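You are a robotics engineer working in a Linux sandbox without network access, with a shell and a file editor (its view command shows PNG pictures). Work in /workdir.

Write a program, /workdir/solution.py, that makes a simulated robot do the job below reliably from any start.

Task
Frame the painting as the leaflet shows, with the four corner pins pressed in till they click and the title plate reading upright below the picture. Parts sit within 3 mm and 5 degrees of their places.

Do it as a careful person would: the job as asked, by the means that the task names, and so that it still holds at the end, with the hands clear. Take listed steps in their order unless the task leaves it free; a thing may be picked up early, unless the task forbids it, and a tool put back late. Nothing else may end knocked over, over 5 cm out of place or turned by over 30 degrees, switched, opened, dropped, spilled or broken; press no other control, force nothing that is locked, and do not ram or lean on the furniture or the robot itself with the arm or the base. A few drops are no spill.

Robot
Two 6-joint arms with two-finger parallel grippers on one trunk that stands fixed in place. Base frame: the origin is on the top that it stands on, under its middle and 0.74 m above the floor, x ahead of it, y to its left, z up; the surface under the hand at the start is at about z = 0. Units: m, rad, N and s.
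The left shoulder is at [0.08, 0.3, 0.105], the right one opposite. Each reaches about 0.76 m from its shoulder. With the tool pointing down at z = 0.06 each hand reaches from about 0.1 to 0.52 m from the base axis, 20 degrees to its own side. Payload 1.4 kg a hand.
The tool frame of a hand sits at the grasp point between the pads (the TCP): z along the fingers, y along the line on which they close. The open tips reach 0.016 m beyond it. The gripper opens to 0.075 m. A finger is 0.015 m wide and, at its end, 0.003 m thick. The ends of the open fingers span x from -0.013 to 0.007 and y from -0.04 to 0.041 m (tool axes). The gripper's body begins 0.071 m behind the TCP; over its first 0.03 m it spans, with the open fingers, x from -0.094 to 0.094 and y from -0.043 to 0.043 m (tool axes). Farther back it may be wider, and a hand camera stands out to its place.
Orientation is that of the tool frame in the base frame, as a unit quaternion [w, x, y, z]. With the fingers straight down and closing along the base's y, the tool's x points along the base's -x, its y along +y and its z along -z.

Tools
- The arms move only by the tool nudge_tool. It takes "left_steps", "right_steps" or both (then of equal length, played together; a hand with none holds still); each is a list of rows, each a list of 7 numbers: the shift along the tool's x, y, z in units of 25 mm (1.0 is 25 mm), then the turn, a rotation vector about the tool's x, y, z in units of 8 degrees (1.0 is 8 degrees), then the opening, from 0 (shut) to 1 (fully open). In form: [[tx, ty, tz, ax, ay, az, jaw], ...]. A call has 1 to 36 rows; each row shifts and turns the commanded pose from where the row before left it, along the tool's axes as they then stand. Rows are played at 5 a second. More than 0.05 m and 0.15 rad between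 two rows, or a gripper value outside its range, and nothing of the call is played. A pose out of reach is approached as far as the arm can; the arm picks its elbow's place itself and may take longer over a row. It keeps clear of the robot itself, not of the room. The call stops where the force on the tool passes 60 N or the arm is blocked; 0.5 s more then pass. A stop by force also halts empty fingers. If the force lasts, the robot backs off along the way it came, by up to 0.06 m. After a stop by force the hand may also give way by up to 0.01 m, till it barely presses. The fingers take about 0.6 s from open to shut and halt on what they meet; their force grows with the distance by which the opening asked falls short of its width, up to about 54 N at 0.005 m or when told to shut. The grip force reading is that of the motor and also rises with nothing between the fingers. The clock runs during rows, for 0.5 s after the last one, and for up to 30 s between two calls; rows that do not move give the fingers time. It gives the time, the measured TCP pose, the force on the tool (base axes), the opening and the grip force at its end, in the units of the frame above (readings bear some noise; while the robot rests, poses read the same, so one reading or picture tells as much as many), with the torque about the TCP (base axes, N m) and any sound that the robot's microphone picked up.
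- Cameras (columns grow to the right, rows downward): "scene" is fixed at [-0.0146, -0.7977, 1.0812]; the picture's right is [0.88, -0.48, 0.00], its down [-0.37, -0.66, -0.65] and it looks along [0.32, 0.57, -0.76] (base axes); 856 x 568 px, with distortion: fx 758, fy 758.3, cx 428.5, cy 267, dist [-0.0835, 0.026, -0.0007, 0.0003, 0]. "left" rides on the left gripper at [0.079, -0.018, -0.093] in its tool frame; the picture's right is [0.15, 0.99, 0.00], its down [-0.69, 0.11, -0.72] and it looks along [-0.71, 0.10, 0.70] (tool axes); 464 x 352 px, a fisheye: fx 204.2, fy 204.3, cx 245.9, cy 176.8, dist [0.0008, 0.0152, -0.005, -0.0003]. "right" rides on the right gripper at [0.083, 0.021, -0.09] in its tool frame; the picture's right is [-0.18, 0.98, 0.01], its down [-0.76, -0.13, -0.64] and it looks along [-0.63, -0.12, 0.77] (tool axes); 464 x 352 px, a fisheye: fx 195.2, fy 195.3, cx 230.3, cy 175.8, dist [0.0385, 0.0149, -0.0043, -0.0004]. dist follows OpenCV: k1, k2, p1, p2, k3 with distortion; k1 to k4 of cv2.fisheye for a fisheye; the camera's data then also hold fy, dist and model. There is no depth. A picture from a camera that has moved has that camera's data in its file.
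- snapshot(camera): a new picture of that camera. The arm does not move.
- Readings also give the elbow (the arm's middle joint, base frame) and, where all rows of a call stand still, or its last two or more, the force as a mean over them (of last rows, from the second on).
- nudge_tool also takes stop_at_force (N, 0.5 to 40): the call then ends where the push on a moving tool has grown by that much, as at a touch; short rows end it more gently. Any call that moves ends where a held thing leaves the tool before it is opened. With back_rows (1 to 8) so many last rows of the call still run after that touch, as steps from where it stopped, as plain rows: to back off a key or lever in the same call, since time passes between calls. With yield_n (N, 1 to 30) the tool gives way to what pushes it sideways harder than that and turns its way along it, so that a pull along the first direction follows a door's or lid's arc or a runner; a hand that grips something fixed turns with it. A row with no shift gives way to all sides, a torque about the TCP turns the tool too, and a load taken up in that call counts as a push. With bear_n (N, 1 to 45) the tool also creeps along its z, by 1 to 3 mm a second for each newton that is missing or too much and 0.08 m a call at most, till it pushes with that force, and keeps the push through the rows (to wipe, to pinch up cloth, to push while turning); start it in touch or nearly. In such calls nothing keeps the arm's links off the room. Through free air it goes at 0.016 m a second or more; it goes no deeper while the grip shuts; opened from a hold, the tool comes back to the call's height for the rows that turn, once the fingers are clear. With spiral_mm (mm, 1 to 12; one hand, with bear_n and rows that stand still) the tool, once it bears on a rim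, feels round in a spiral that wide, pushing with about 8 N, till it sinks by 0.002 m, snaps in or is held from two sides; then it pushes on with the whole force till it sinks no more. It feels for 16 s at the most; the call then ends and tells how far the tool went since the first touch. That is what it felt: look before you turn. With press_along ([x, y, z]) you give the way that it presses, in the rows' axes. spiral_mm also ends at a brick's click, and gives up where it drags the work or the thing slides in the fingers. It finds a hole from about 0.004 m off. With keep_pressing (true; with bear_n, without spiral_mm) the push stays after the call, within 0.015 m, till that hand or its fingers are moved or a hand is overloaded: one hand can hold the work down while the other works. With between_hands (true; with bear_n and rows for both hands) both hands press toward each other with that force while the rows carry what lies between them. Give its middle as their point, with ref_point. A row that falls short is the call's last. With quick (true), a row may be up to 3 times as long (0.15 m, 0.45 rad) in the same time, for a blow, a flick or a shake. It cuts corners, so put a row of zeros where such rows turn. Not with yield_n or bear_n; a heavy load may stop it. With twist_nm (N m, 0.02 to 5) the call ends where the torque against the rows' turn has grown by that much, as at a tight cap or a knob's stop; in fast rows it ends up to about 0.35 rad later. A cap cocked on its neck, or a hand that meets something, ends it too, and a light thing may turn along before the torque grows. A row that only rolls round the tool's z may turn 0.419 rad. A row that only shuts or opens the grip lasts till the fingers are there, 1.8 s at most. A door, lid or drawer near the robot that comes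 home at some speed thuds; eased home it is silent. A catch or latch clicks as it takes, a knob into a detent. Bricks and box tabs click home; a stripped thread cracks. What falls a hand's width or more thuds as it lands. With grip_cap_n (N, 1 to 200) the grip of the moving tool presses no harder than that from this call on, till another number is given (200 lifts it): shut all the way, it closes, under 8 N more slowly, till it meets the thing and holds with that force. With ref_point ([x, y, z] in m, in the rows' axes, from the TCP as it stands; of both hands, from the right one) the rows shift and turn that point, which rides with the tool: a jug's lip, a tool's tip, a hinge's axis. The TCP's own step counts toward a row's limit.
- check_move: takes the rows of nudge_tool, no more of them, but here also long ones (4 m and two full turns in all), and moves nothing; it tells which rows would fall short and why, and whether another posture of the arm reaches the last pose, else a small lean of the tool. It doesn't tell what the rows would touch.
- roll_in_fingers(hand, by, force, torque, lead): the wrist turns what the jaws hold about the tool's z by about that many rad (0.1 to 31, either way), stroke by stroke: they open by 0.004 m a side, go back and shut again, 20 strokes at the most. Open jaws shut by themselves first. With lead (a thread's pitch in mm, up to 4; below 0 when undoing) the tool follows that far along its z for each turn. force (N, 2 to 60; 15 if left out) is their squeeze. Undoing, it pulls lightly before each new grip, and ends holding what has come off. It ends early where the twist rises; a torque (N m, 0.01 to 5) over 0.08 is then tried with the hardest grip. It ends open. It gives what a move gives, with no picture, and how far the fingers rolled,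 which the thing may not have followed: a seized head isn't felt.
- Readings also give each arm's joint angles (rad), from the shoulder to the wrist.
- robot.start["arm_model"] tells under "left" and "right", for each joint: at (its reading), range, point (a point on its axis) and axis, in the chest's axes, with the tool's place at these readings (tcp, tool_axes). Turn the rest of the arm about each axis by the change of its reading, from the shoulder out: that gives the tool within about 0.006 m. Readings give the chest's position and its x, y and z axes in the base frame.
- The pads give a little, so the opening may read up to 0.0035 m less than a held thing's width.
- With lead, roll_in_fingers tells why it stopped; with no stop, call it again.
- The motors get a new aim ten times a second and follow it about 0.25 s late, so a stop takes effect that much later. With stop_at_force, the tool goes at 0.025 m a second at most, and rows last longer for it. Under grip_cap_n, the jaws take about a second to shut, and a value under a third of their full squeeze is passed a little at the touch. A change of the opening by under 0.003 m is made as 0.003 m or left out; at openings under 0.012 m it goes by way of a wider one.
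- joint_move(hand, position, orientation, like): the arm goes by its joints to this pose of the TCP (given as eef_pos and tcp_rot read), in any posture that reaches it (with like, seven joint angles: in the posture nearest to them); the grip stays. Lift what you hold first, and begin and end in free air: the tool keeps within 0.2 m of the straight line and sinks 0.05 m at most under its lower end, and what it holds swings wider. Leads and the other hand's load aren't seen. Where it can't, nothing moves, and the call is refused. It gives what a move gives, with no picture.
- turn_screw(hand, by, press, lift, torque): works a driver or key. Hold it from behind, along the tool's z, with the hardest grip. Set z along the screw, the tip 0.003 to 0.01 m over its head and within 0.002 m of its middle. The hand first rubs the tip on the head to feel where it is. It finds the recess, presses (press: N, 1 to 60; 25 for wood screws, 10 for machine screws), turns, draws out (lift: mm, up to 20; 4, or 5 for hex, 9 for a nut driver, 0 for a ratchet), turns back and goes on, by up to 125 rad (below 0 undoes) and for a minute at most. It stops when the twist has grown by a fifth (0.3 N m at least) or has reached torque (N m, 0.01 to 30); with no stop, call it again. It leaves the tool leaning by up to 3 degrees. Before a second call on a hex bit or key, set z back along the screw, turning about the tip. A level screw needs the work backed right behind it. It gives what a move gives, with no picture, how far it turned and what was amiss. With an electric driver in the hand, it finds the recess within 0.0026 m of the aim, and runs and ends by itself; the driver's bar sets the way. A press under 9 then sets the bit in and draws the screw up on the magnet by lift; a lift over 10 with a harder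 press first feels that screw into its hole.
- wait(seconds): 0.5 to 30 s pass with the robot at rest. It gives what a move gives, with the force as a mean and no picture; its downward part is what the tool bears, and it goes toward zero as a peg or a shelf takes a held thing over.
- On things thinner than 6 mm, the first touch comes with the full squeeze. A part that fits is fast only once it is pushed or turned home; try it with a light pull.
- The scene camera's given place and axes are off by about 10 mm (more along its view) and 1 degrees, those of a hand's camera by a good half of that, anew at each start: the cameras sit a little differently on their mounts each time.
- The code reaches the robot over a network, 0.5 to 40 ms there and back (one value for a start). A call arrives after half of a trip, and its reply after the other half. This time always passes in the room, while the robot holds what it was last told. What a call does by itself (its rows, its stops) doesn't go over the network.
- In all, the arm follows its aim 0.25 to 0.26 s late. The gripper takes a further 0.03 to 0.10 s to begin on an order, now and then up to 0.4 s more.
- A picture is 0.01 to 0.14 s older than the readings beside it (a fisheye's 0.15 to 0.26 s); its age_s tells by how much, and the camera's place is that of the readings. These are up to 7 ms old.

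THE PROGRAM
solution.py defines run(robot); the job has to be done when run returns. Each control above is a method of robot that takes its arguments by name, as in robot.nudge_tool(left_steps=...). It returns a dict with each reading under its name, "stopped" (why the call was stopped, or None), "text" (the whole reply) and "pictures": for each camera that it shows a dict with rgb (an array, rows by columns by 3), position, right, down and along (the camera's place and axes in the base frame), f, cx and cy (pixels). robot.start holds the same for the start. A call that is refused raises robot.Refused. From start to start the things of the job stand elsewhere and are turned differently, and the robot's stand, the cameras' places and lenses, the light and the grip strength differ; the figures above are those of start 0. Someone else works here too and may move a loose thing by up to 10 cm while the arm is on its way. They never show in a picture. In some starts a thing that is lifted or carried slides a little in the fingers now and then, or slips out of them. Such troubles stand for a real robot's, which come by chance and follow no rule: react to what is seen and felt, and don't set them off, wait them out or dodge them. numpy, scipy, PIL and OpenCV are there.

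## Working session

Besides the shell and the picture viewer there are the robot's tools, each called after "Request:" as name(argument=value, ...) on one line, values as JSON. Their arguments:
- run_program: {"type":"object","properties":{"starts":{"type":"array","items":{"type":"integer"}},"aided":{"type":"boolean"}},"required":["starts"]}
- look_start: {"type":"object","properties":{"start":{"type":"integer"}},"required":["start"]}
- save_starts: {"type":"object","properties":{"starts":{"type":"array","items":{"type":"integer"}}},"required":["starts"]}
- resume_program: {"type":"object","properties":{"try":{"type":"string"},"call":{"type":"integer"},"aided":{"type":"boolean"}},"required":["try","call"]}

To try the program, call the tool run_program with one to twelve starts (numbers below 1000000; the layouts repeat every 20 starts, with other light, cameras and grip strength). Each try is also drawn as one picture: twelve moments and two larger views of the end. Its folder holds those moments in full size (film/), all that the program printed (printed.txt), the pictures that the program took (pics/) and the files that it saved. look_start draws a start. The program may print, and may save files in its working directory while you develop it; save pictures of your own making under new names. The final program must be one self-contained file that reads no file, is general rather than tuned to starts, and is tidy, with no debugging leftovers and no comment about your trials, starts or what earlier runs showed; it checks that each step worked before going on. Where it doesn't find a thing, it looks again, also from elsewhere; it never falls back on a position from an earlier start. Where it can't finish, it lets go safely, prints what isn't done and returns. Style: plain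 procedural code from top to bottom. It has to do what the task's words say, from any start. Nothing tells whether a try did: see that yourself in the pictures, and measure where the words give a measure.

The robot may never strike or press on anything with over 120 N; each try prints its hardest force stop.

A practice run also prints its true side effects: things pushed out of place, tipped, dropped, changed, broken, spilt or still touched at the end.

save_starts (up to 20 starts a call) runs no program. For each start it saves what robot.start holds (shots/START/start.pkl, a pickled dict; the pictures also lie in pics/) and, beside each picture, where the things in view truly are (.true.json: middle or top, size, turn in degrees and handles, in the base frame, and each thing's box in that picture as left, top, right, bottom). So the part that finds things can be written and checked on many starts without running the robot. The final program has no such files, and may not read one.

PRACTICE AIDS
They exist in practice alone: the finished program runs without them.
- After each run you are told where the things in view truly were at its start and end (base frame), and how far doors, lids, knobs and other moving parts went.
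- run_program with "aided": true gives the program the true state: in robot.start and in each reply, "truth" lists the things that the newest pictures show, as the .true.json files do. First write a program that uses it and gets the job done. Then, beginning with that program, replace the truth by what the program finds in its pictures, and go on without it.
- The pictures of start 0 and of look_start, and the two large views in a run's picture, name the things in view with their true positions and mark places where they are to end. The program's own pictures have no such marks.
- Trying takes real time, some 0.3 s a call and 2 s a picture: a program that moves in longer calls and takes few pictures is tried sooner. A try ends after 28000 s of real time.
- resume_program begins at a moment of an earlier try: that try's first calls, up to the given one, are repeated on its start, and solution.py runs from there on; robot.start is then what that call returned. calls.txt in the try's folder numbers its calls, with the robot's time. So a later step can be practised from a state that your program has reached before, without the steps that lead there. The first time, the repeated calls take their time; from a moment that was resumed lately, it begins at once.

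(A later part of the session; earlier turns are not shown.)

View /workdir/v/g0.png

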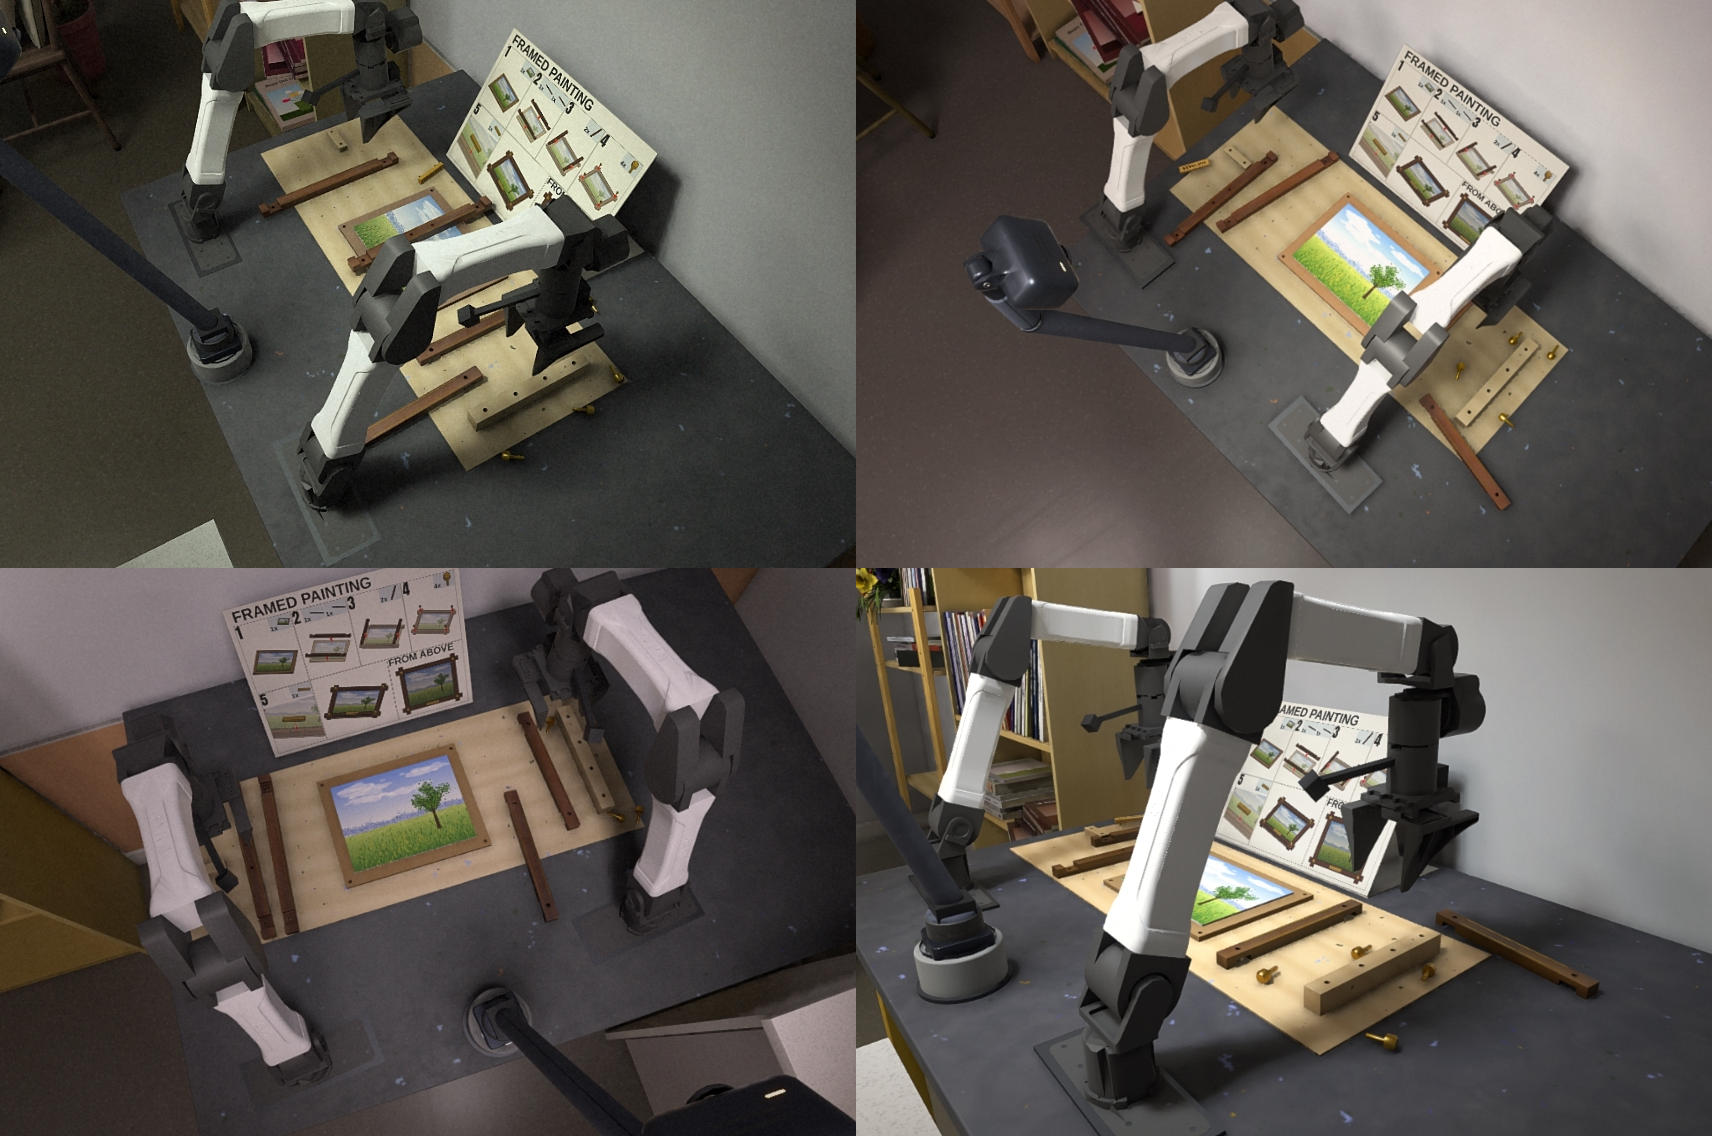

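View /workdir/v/g1.png

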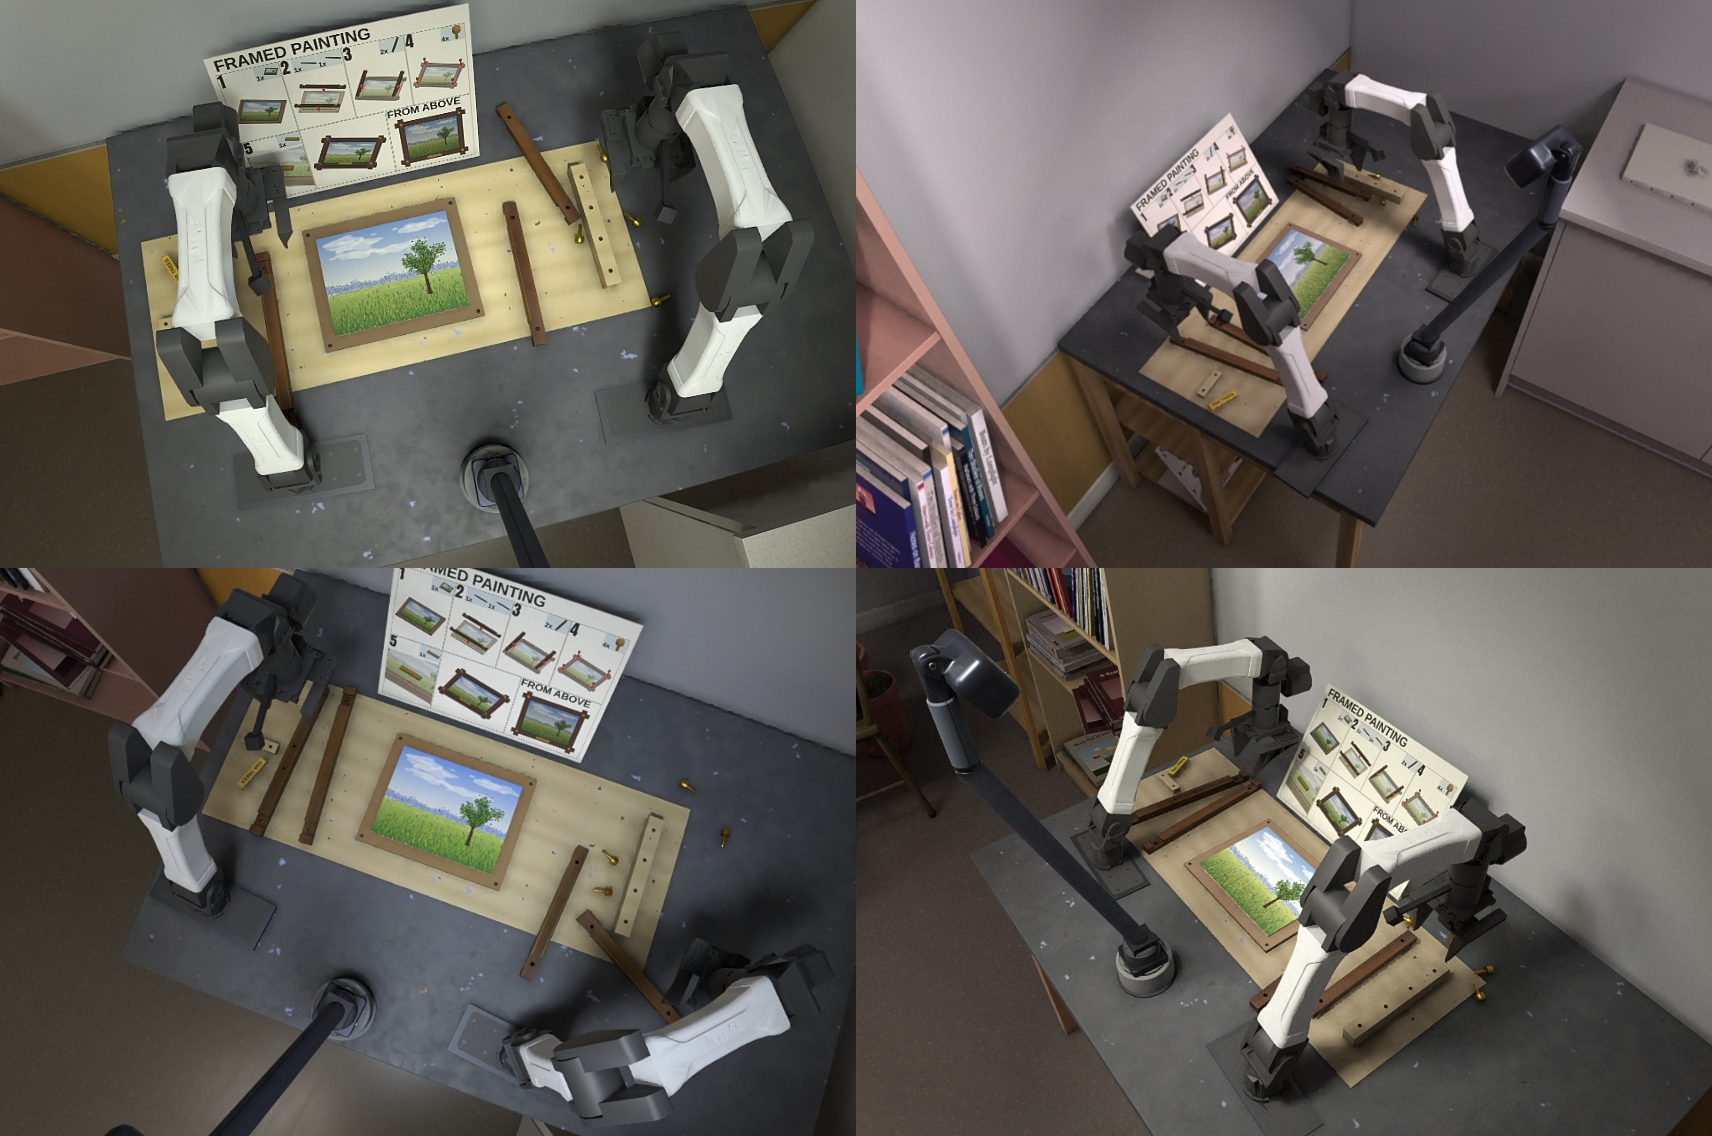

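View /workdir/v/g2.png

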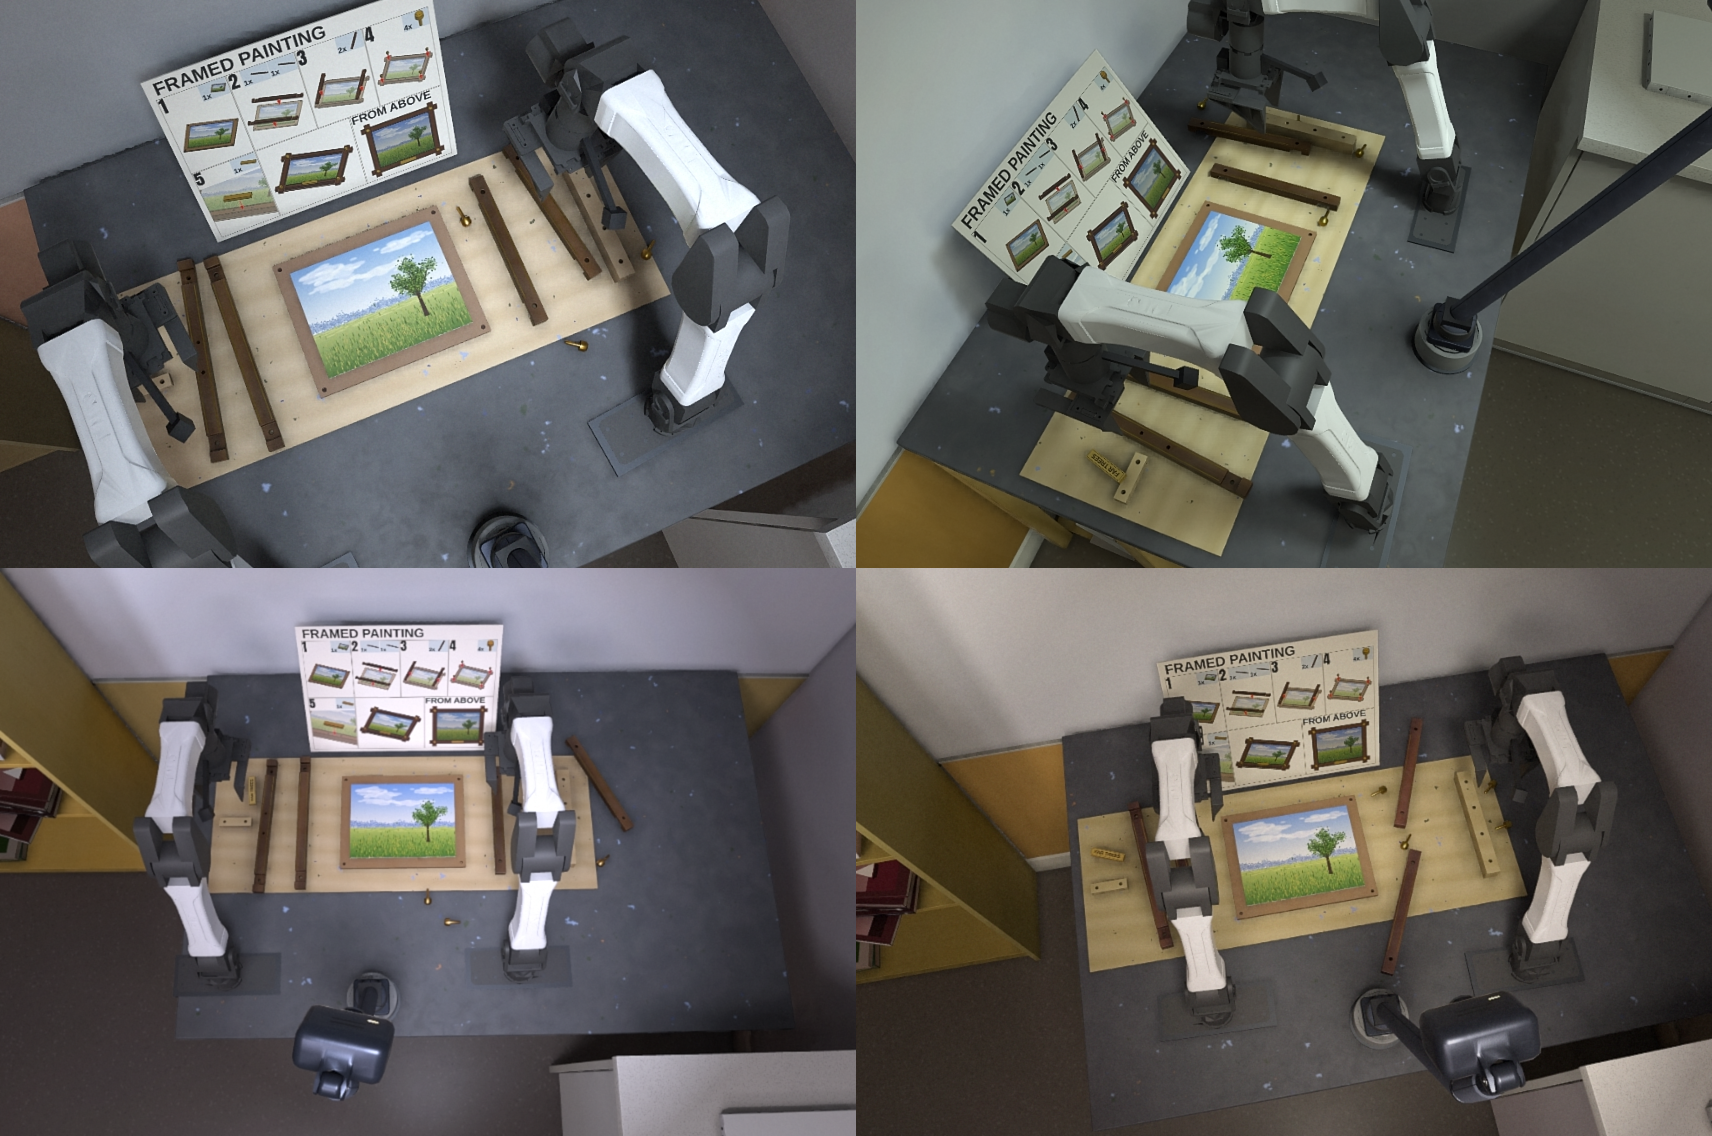

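View /workdir/v/g3.png

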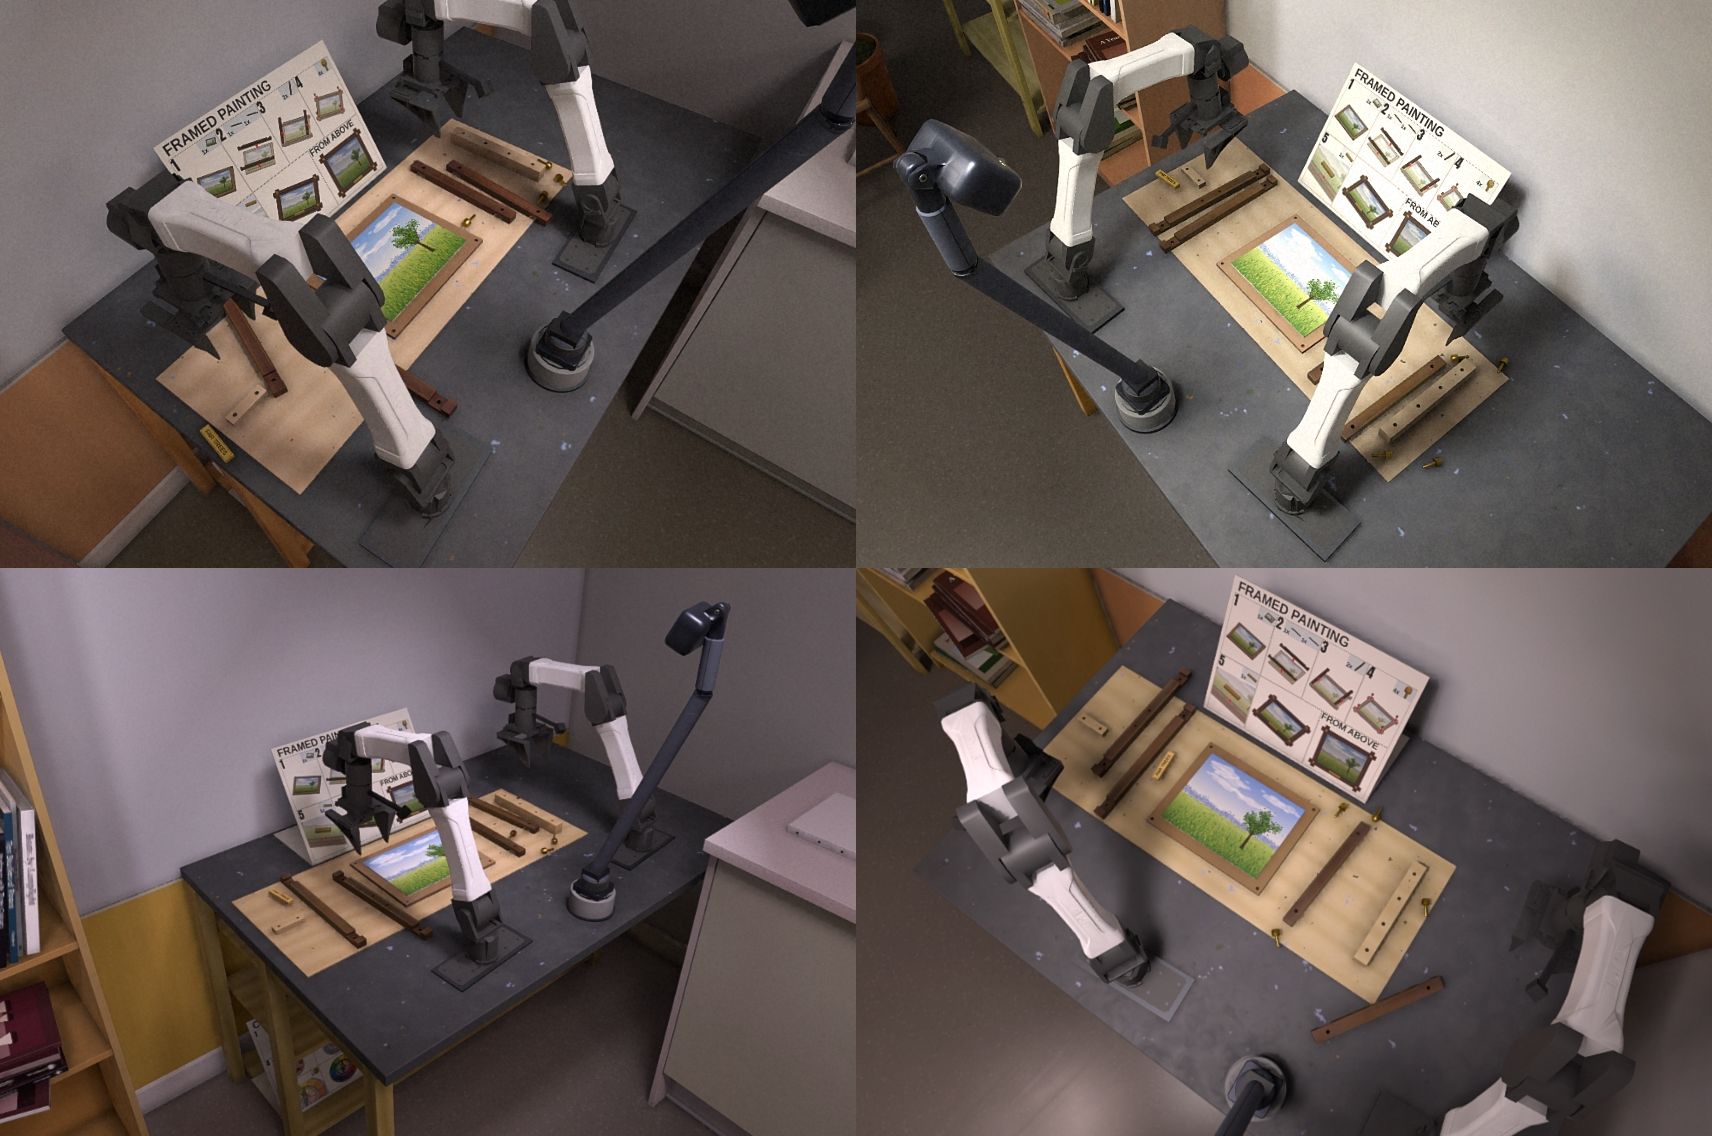

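View /workdir/v/g4.png

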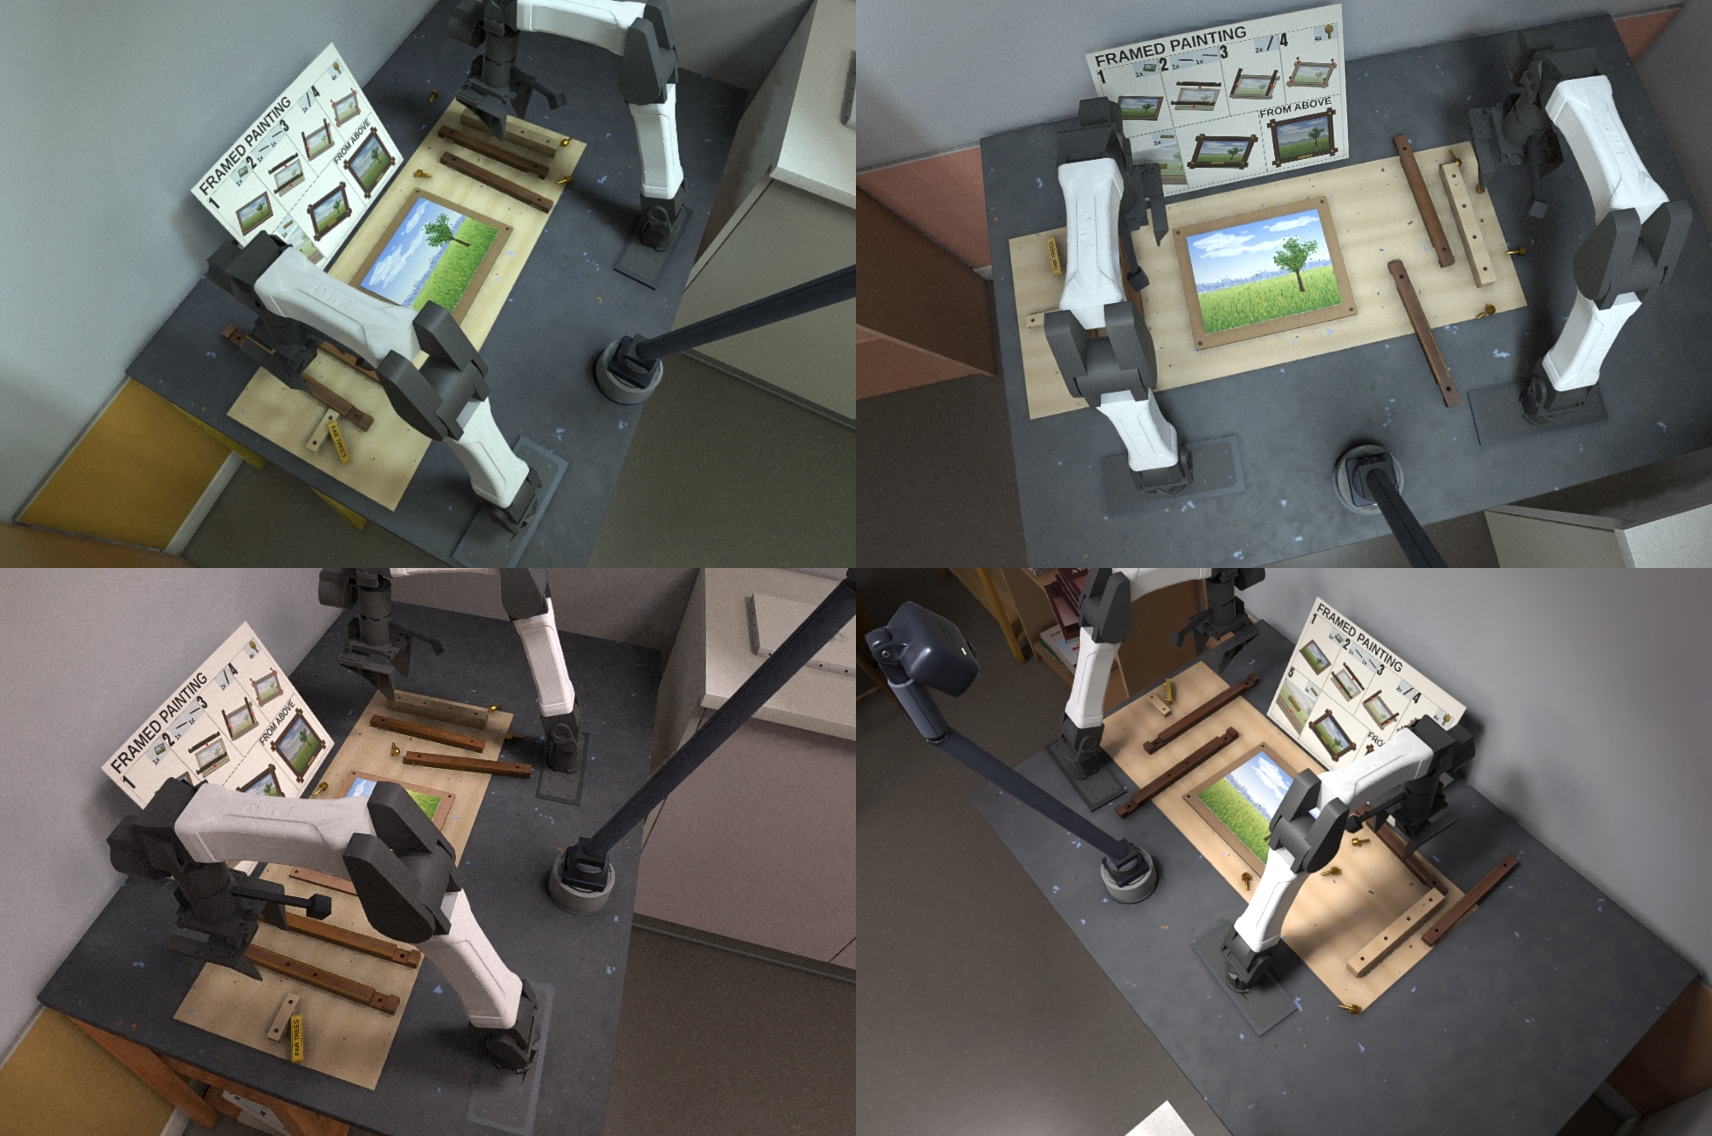

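```bash
cd /workdir; python3 -c "
import cv2,numpy as np
a=cv2.imread('shots/8/pics/000_scene.png')[0:250,130:470]
cv2.imwrite('v/a.png',cv2.resize(a,None,fx=4,fy=4,interpolation=cv2.INTER_CUBIC))
ims=[np.hstack([cv2.imread(f'shots/{s}/pics/000_{c}.png') for s in (1,2,4,8)]) for c in ('left','right')]
cv2.imwrite('v/b.png',np.vstack(ims))
import pickle
from scipy.spatial.transform import Rotation as R
np.set_printoptions(precision=3,suppress=True,linewidth=200)
for s in range(20):
    st=pickle.load(open(f'shots/{s}/start.pkl','rb'))
    o=[]
    for h in ('left','right'):
        q=st[h+'_tcp_rot'];M=R.from_quat(q,scalar_first=True).as_matrix();p=st['pictures'][h]
        o+=[np.array(st[h+'_eef_pos']),M.T@(p['position']-st[h+'_eef_pos']),M.T@p['along'],p['f']]
    print(s,*o, st['pictures']['scene']['f'])
"
```

```text
0 [0.399 0.296 0.13 ] [ 0.079 -0.018 -0.092] [-0.708  0.101  0.699] 204.2 [ 0.399 -0.297  0.131] [ 0.085  0.021 -0.09 ] [-0.629 -0.122  0.768] 195.2 758.0
1 [0.399 0.296 0.138] [ 0.075 -0.022 -0.088] [-0.572  0.188  0.799] 201.3 [ 0.399 -0.297  0.131] [ 0.076  0.021 -0.089] [-0.706 -0.097  0.701] 201.3 743.0
2 [0.4   0.296 0.13 ] [ 0.084 -0.019 -0.089] [-0.633  0.09   0.769] 207.6 [ 0.399 -0.297  0.13 ] [ 0.086  0.014 -0.09 ] [-0.603 -0.104  0.791] 199.1 604.2
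3 [0.399 0.297 0.13 ] [ 0.075 -0.011 -0.088] [-0.692  0.1    0.715] 199.0 [ 0.399 -0.296  0.13 ] [ 0.08   0.022 -0.09 ] [-0.67  -0.111  0.734] 201.4 682.1
4 [0.399 0.296 0.13 ] [ 0.077 -0.021 -0.091] [-0.582  0.178  0.794] 195.8 [ 0.399 -0.298  0.131] [ 0.078  0.019 -0.089] [-0.63  -0.191  0.752] 196.1 640.9
5 [0.399 0.296 0.13 ] [ 0.081 -0.019 -0.087] [-0.634  0.136  0.761] 194.1 [ 0.4   -0.297  0.131] [ 0.077  0.014 -0.087] [-0.693 -0.107  0.713] 191.4 758.0
6 [0.397 0.296 0.132] [ 0.078 -0.019 -0.09 ] [-0.646  0.19   0.739] 212.5 [ 0.237 -0.494  0.131] [ 0.083  0.017 -0.088] [-0.671 -0.189  0.717] 201.0 635.6
7 [0.4   0.297 0.116] [ 0.079 -0.011 -0.09 ] [-0.656  0.159  0.737] 198.4 [ 0.399 -0.297  0.13 ] [ 0.085  0.013 -0.091] [-0.618 -0.151  0.772] 192.5 721.2
8 [0.4   0.296 0.13 ] [ 0.084 -0.012 -0.089] [-0.644  0.062  0.763] 196.2 [ 0.4   -0.297  0.131] [ 0.083  0.023 -0.091] [-0.632 -0.133  0.763] 190.1 750.5
9 [0.399 0.296 0.13 ] [ 0.078 -0.011 -0.09 ] [-0.621  0.063  0.781] 192.8 [ 0.4   -0.296  0.131] [ 0.083  0.016 -0.09 ] [-0.644 -0.187  0.742] 195.9 644.4
10 [0.399 0.296 0.13 ] [ 0.084 -0.018 -0.09 ] [-0.682  0.098  0.725] 204.0 [ 0.399 -0.297  0.131] [ 0.076  0.016 -0.087] [-0.677 -0.144  0.722] 201.9 707.0
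11 [0.399 0.297 0.133] [ 0.082 -0.018 -0.091] [-0.699  0.083  0.71 ] 202.2 [ 0.399 -0.297  0.131] [ 0.075  0.019 -0.088] [-0.67  -0.155  0.726] 199.3 721.2
12 [0.4   0.297 0.13 ] [ 0.081 -0.013 -0.09 ] [-0.639  0.157  0.753] 197.4 [ 0.399 -0.297  0.131] [ 0.074  0.022 -0.088] [-0.676 -0.187  0.712] 192.3 607.8
13 [0.4   0.296 0.131] [ 0.078 -0.011 -0.087] [-0.641  0.12   0.758] 197.7 [ 0.4   -0.297  0.131] [ 0.081  0.022 -0.092] [-0.608 -0.122  0.785] 203.7 735.7
14 [0.399 0.296 0.12 ] [ 0.082 -0.023 -0.091] [-0.679  0.073  0.73 ] 194.0 [ 0.4   -0.297  0.131] [ 0.078  0.016 -0.091] [-0.676 -0.158  0.72 ] 186.9 743.0
15 [0.187 0.625 0.115] [ 0.086 -0.023 -0.092] [-0.668  0.073  0.741] 204.1 [ 0.399 -0.297  0.131] [ 0.074  0.019 -0.088] [-0.648 -0.114  0.753] 201.4 580.5
16 [0.399 0.296 0.121] [ 0.077 -0.016 -0.088] [-0.629  0.143  0.764] 189.7 [ 0.399 -0.296  0.131] [ 0.076  0.013 -0.088] [-0.681 -0.158  0.715] 200.9 559.0
17 [0.399 0.296 0.13 ] [ 0.082 -0.015 -0.089] [-0.62   0.134  0.773] 187.4 [ 0.399 -0.296  0.131] [ 0.08   0.019 -0.09 ] [-0.567 -0.183  0.803] 200.9 657.5
18 [0.399 0.296 0.12 ] [ 0.078 -0.016 -0.09 ] [-0.68   0.204  0.705] 188.8 [ 0.4   -0.297  0.131] [ 0.083  0.012 -0.089] [-0.675 -0.204  0.709] 200.3 581.7
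19 [0.399 0.296 0.123] [ 0.081 -0.021 -0.09 ] [-0.659  0.099  0.746] 190.8 [ 0.4   -0.297  0.131] [ 0.081  0.016 -0.091] [-0.642 -0.114  0.758] 203.4 707.0
```

View /workdir/v/a.png

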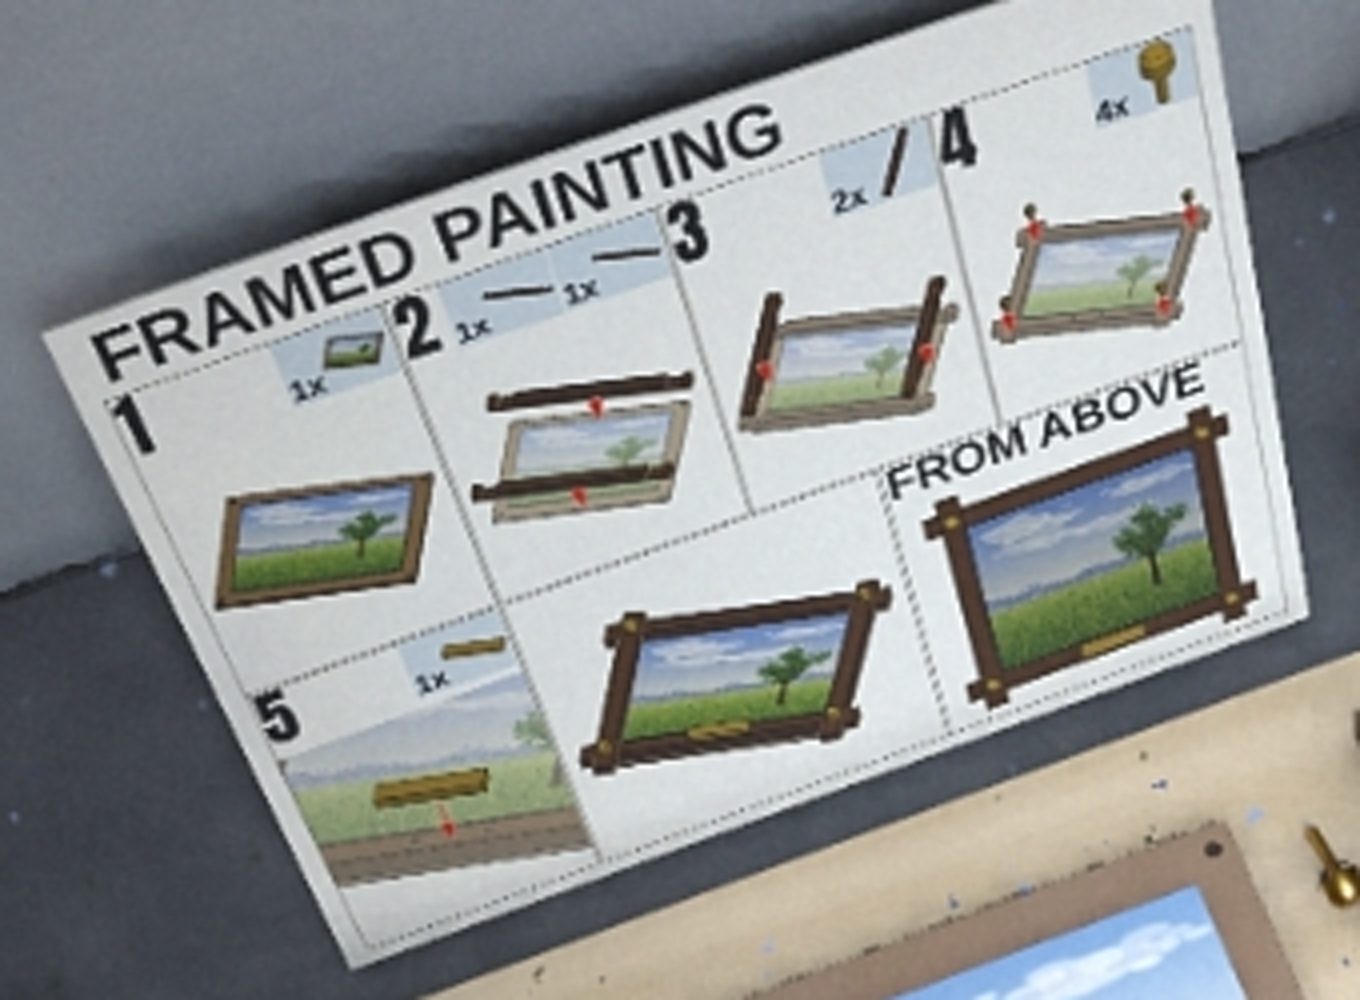

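View /workdir/v/b.png

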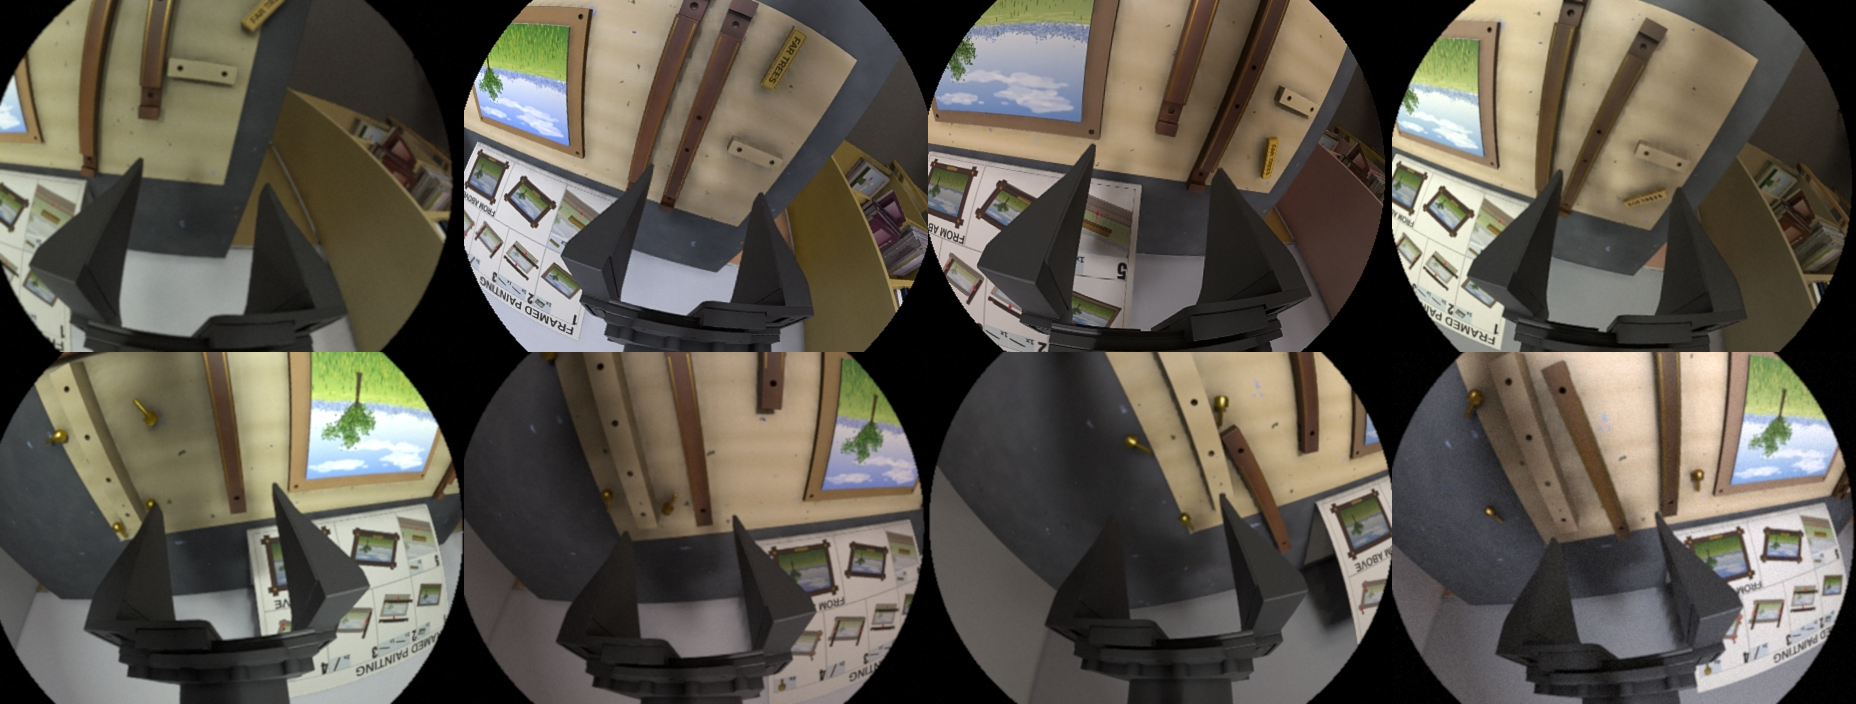

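```bash
cd /workdir; cat > solution.py <<'EOF'
import numpy as np, pickle, time, os
from scipy.spatial.transform import Rotation as Rot
np.set_printoptions(precision=4,suppress=True,linewidth=200)
def pose(r,h):
    return np.array(r[h+'_eef_pos']),Rot.from_quat(r[h+'_tcp_rot'],scalar_first=True).as_matrix()
D=np.diag([-1.,1,-1])
def run(robot):
    print(os.getcwd(), [a for a in dir(robot) if not a.startswith('_')])
    log=[]
    cmd={h:pose(robot.start,h) for h in('left','right')}
    def go(h,p,R,**k):
        p0,R0=cmd[h]; p=np.array(p,float)
        rv=Rot.from_matrix(R0.T@R).as_rotvec()
        n=int(max(1,np.ceil(np.linalg.norm(p-p0)/.03),np.ceil(np.linalg.norm(rv)/.13)))
        rows=[]
        for i in range(n):
            Ri=R0@Rot.from_rotvec(rv*i/n).as_matrix()
            rows.append([*(Ri.T@(p-p0)/n/.025),*(np.degrees(rv)/n/8),k.get('jaw',1)])
        k.pop('jaw',0)
        t=time.time()
        r=robot.nudge_tool(**{h+'_steps':[[float(x) for x in w] for w in rows]},**k)
        cmd[h]=(p,R)
        pm,Rm=pose(r,h)
        print(h,n,'dt %.2f'%(time.time()-t),r['time_s'],p,(pm-p)*1000,np.degrees(Rot.from_matrix(Rm@R.T).as_rotvec()),r[h+'_wrist_force'],r['stopped'],list(r['pictures']))
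        return r
    def snap(c):
        t=time.time();r=robot.snapshot(camera=c);log.append((c,r));print('snap',time.time()-t,r['time_s']);return r
    r=go('left',*cmd['left']); print(r['text']); print(list(r))
    for i in range(3): go('left',*cmd['left'])
    go('left',[.40,.25,.08],D)
    for i in range(3): go('left',*cmd['left'])
    for i in range(1,9): go('left',[.40+.001*i,.25,.08],D)
    for i in range(1,9): go('left',[.408,.25+.001*i,.08],D)
    r=snap('left'); print(r['text'],list(r))
    go('left',[.35,.25,.05],D);snap('left')
    go('left',[.46,.25,.05],D);snap('left')
    go('left',[.54,.35,.05],D);snap('left')
    go('left',[.40,.10,.06],D);snap('left')
    go('left',[.40,.10,.06],D,jaw=.3);snap('left')
    go('left',[.40,.10,.06],D,jaw=0);snap('left')
    go('right',[.49,-.19,.05],D);snap('right')
    go('right',[.32,-.41,.06],D);snap('right')
    go('right',[.33,-.21,.05],D);snap('right')
    snap('scene')
    print(robot.check_move(left_steps=[[0,0,-8,0,0,0,1]])['text'])
    pickle.dump(log,open('log.pkl','wb'))
EOF
```

```text
(no output)
```

Request:
run_program(starts=[8], aided=true)

```text
start 8: the program crashed; ended at 18 s after 25 calls; force stops 0; side effects: none; picture: runs/002_start8/film.png
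truly, at the start (base frame, m): drilled frame rail middle [0.438, 0.261, 0.007], turned 166.0 degrees; long frame rail middle [0.42, 0.204, 0.007], turned 174.0 degrees; short frame rail middle [0.379, -0.212, 0.007], turned 174.0 degrees; short frame rail middle [0.404, -0.303, 0.007], turned -177.0 degrees; title plate middle [0.505, 0.346, 0.006], turned 128.0 degrees; corner pin middle [0.28, -0.405, 0.006], turned -50.0 degrees; corner pin middle [0.456, -0.178, 0.006], turned 10.0 degrees; corner pin middle [0.207, -0.231, 0.003], turned 48.0 degrees; corner pin middle [0.422, -0.474, 0.003], turned -77.0 degrees; framing board middle [0.399, -0.009, 0.011], turned -96.0 degrees; mounted painting middle [0.399, -0.009, 0.005], turned -96.0 degrees; framing leaflet middle [0.661, -0.035, 0.119], turned -96.0 degrees
truly, at the end (base frame, m): drilled frame rail middle [0.416, 0.3, 0.007], turned 165.0 degrees; long frame rail middle [0.42, 0.204, 0.007], turned 174.0 degrees; short frame rail middle [0.379, -0.212, 0.007], turned 174.0 degrees; short frame rail middle [0.404, -0.303, 0.007], turned -177.0 degrees; title plate middle [0.505, 0.346, 0.006], turned 128.0 degrees; corner pin middle [0.283, -0.402, 0.006], turned 31.0 degrees; corner pin middle [0.455, -0.174, 0.006], turned 91.0 degrees; corner pin middle [0.207, -0.231, 0.003], turned 48.0 degrees; corner pin middle [0.42, -0.474, 0.003], turned -77.0 degrees; mounted painting middle [0.399, -0.009, 0.005], turned -96.0 degrees; framing board middle [0.399, -0.009, 0.011], turned -96.0 degrees; framing leaflet middle [0.661, -0.035, 0.119], turned -96.0 degrees
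5] [-0.4584  0.3438 -0.6875] [-0.7, 0.2, 2.2] None []
left 1 dt 1.02 6.2 [0.4  0.25 0.08] [-0.3 -0.3  1.5] [-0.4584  0.3438 -0.6875] [-0.4, -0.4, 2.2] None []
left 1 dt 0.37 6.9 [0.401 0.25  0.08 ] [-1.  -0.5  0.5] [-0.4584  0.4584 -0.6875] [-5.9, 0.0, -0.6] None []
left 1 dt 0.36 7.6 [0.402 0.25  0.08 ] [-2.  -0.5  0.5] [-0.4584  0.4584 -0.6875] [-6.0, 0.8, -1.4] None []
left 1 dt 0.37 8.3 [0.403 0.25  0.08 ] [-3.  -0.5  0.5] [-0.4584  0.4584 -0.6875] [-5.7, 0.4, -0.9] None []
left 1 dt 0.37 9.0 [0.404 0.25  0.08 ] [-2.8 -0.5  0.3] [-0.4584  0.4584 -0.6875] [-5.4, -0.2, -1.5] None []
left 1 dt 0.35 9.7 [0.405 0.25  0.08 ] [-2.5 -0.6  0.9] [-0.4584  0.2292 -0.6875] [-5.4, -0.3, -0.5] None []
left 1 dt 0.35 10.4 [0.406 0.25  0.08 ] [-0.8 -0.3  0.8] [-0.4584  0.     -0.5729] [-6.0, 0.5, -1.4] None []
left 1 dt 0.62 11.2 [0.407 0.25  0.08 ] [ 0.1 -0.5  0.4] [-0.4584 -0.1146 -0.5729] [-5.8, 1.2, -1.6] None []
left 1 dt 0.36 11.9 [0.408 0.25  0.08 ] [ 1.6 -1.   0.9] [-0.5729 -0.3438 -0.5729] [-5.8, 0.1, -1.4] None []
left 1 dt 0.35 12.6 [0.408 0.251 0.08 ] [ 1.5 -1.9  0.9] [-0.5729 -0.3438 -0.5729] [-0.2, 0.2, 1.1] None []
left 1 dt 0.34 13.3 [0.408 0.252 0.08 ] [ 0.9 -1.5  0.1] [-0.4584 -0.1146 -0.4584] [2.7, -0.9, 1.3] None []
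left 1 dt 0.36 14.0 [0.408 0.253 0.08 ] [ 0.9 -2.   0.2] [-0.4584 -0.1146 -0.3438] [1.4, -0.7, 0.5] None []
left 1 dt 0.35 14.7 [0.408 0.254 0.08 ] [ 0.9 -2.2  0. ] [-0.4584 -0.1146 -0.3438] [1.6, -1.2, 0.6] None []
left 1 dt 0.37 15.5 [0.408 0.255 0.08 ] [ 1.  -1.3  0.1] [-0.4584 -0.1146  0.    ] [-1.6, -0.7, -0.8] None []
left 1 dt 0.59 16.2 [0.408 0.256 0.08 ] [ 1.1 -1.8  0.1] [-0.4584 -0.1146  0.    ] [1.5, 0.0, 1.3] None []
left 1 dt 0.33 16.9 [0.408 0.257 0.08 ] [ 0.8 -2.7 -0.4] [-0.4584  0.      0.1146] [1.5, -0.8, 0.8] None []
left 1 dt 0.34 17.6 [0.408 0.258 0.08 ] [-0.4 -2.  -1. ] [-0.4584  0.3438  0.3438] [4.3, -0.3, 1.1] None []
Traceback (most recent call last):
  File "solution.py", line 34, in run
    r=snap('left'); print(r['text'],list(r))
  File "solution.py", line 27, in snap
    t=time.time();r=robot.snapshot(camera=c);log.append((c,r));print('snap',time.time()-t,r['time_s']);return r
                                                                                          ~^^^^^^^^^^
KeyError: 'time_s'
```

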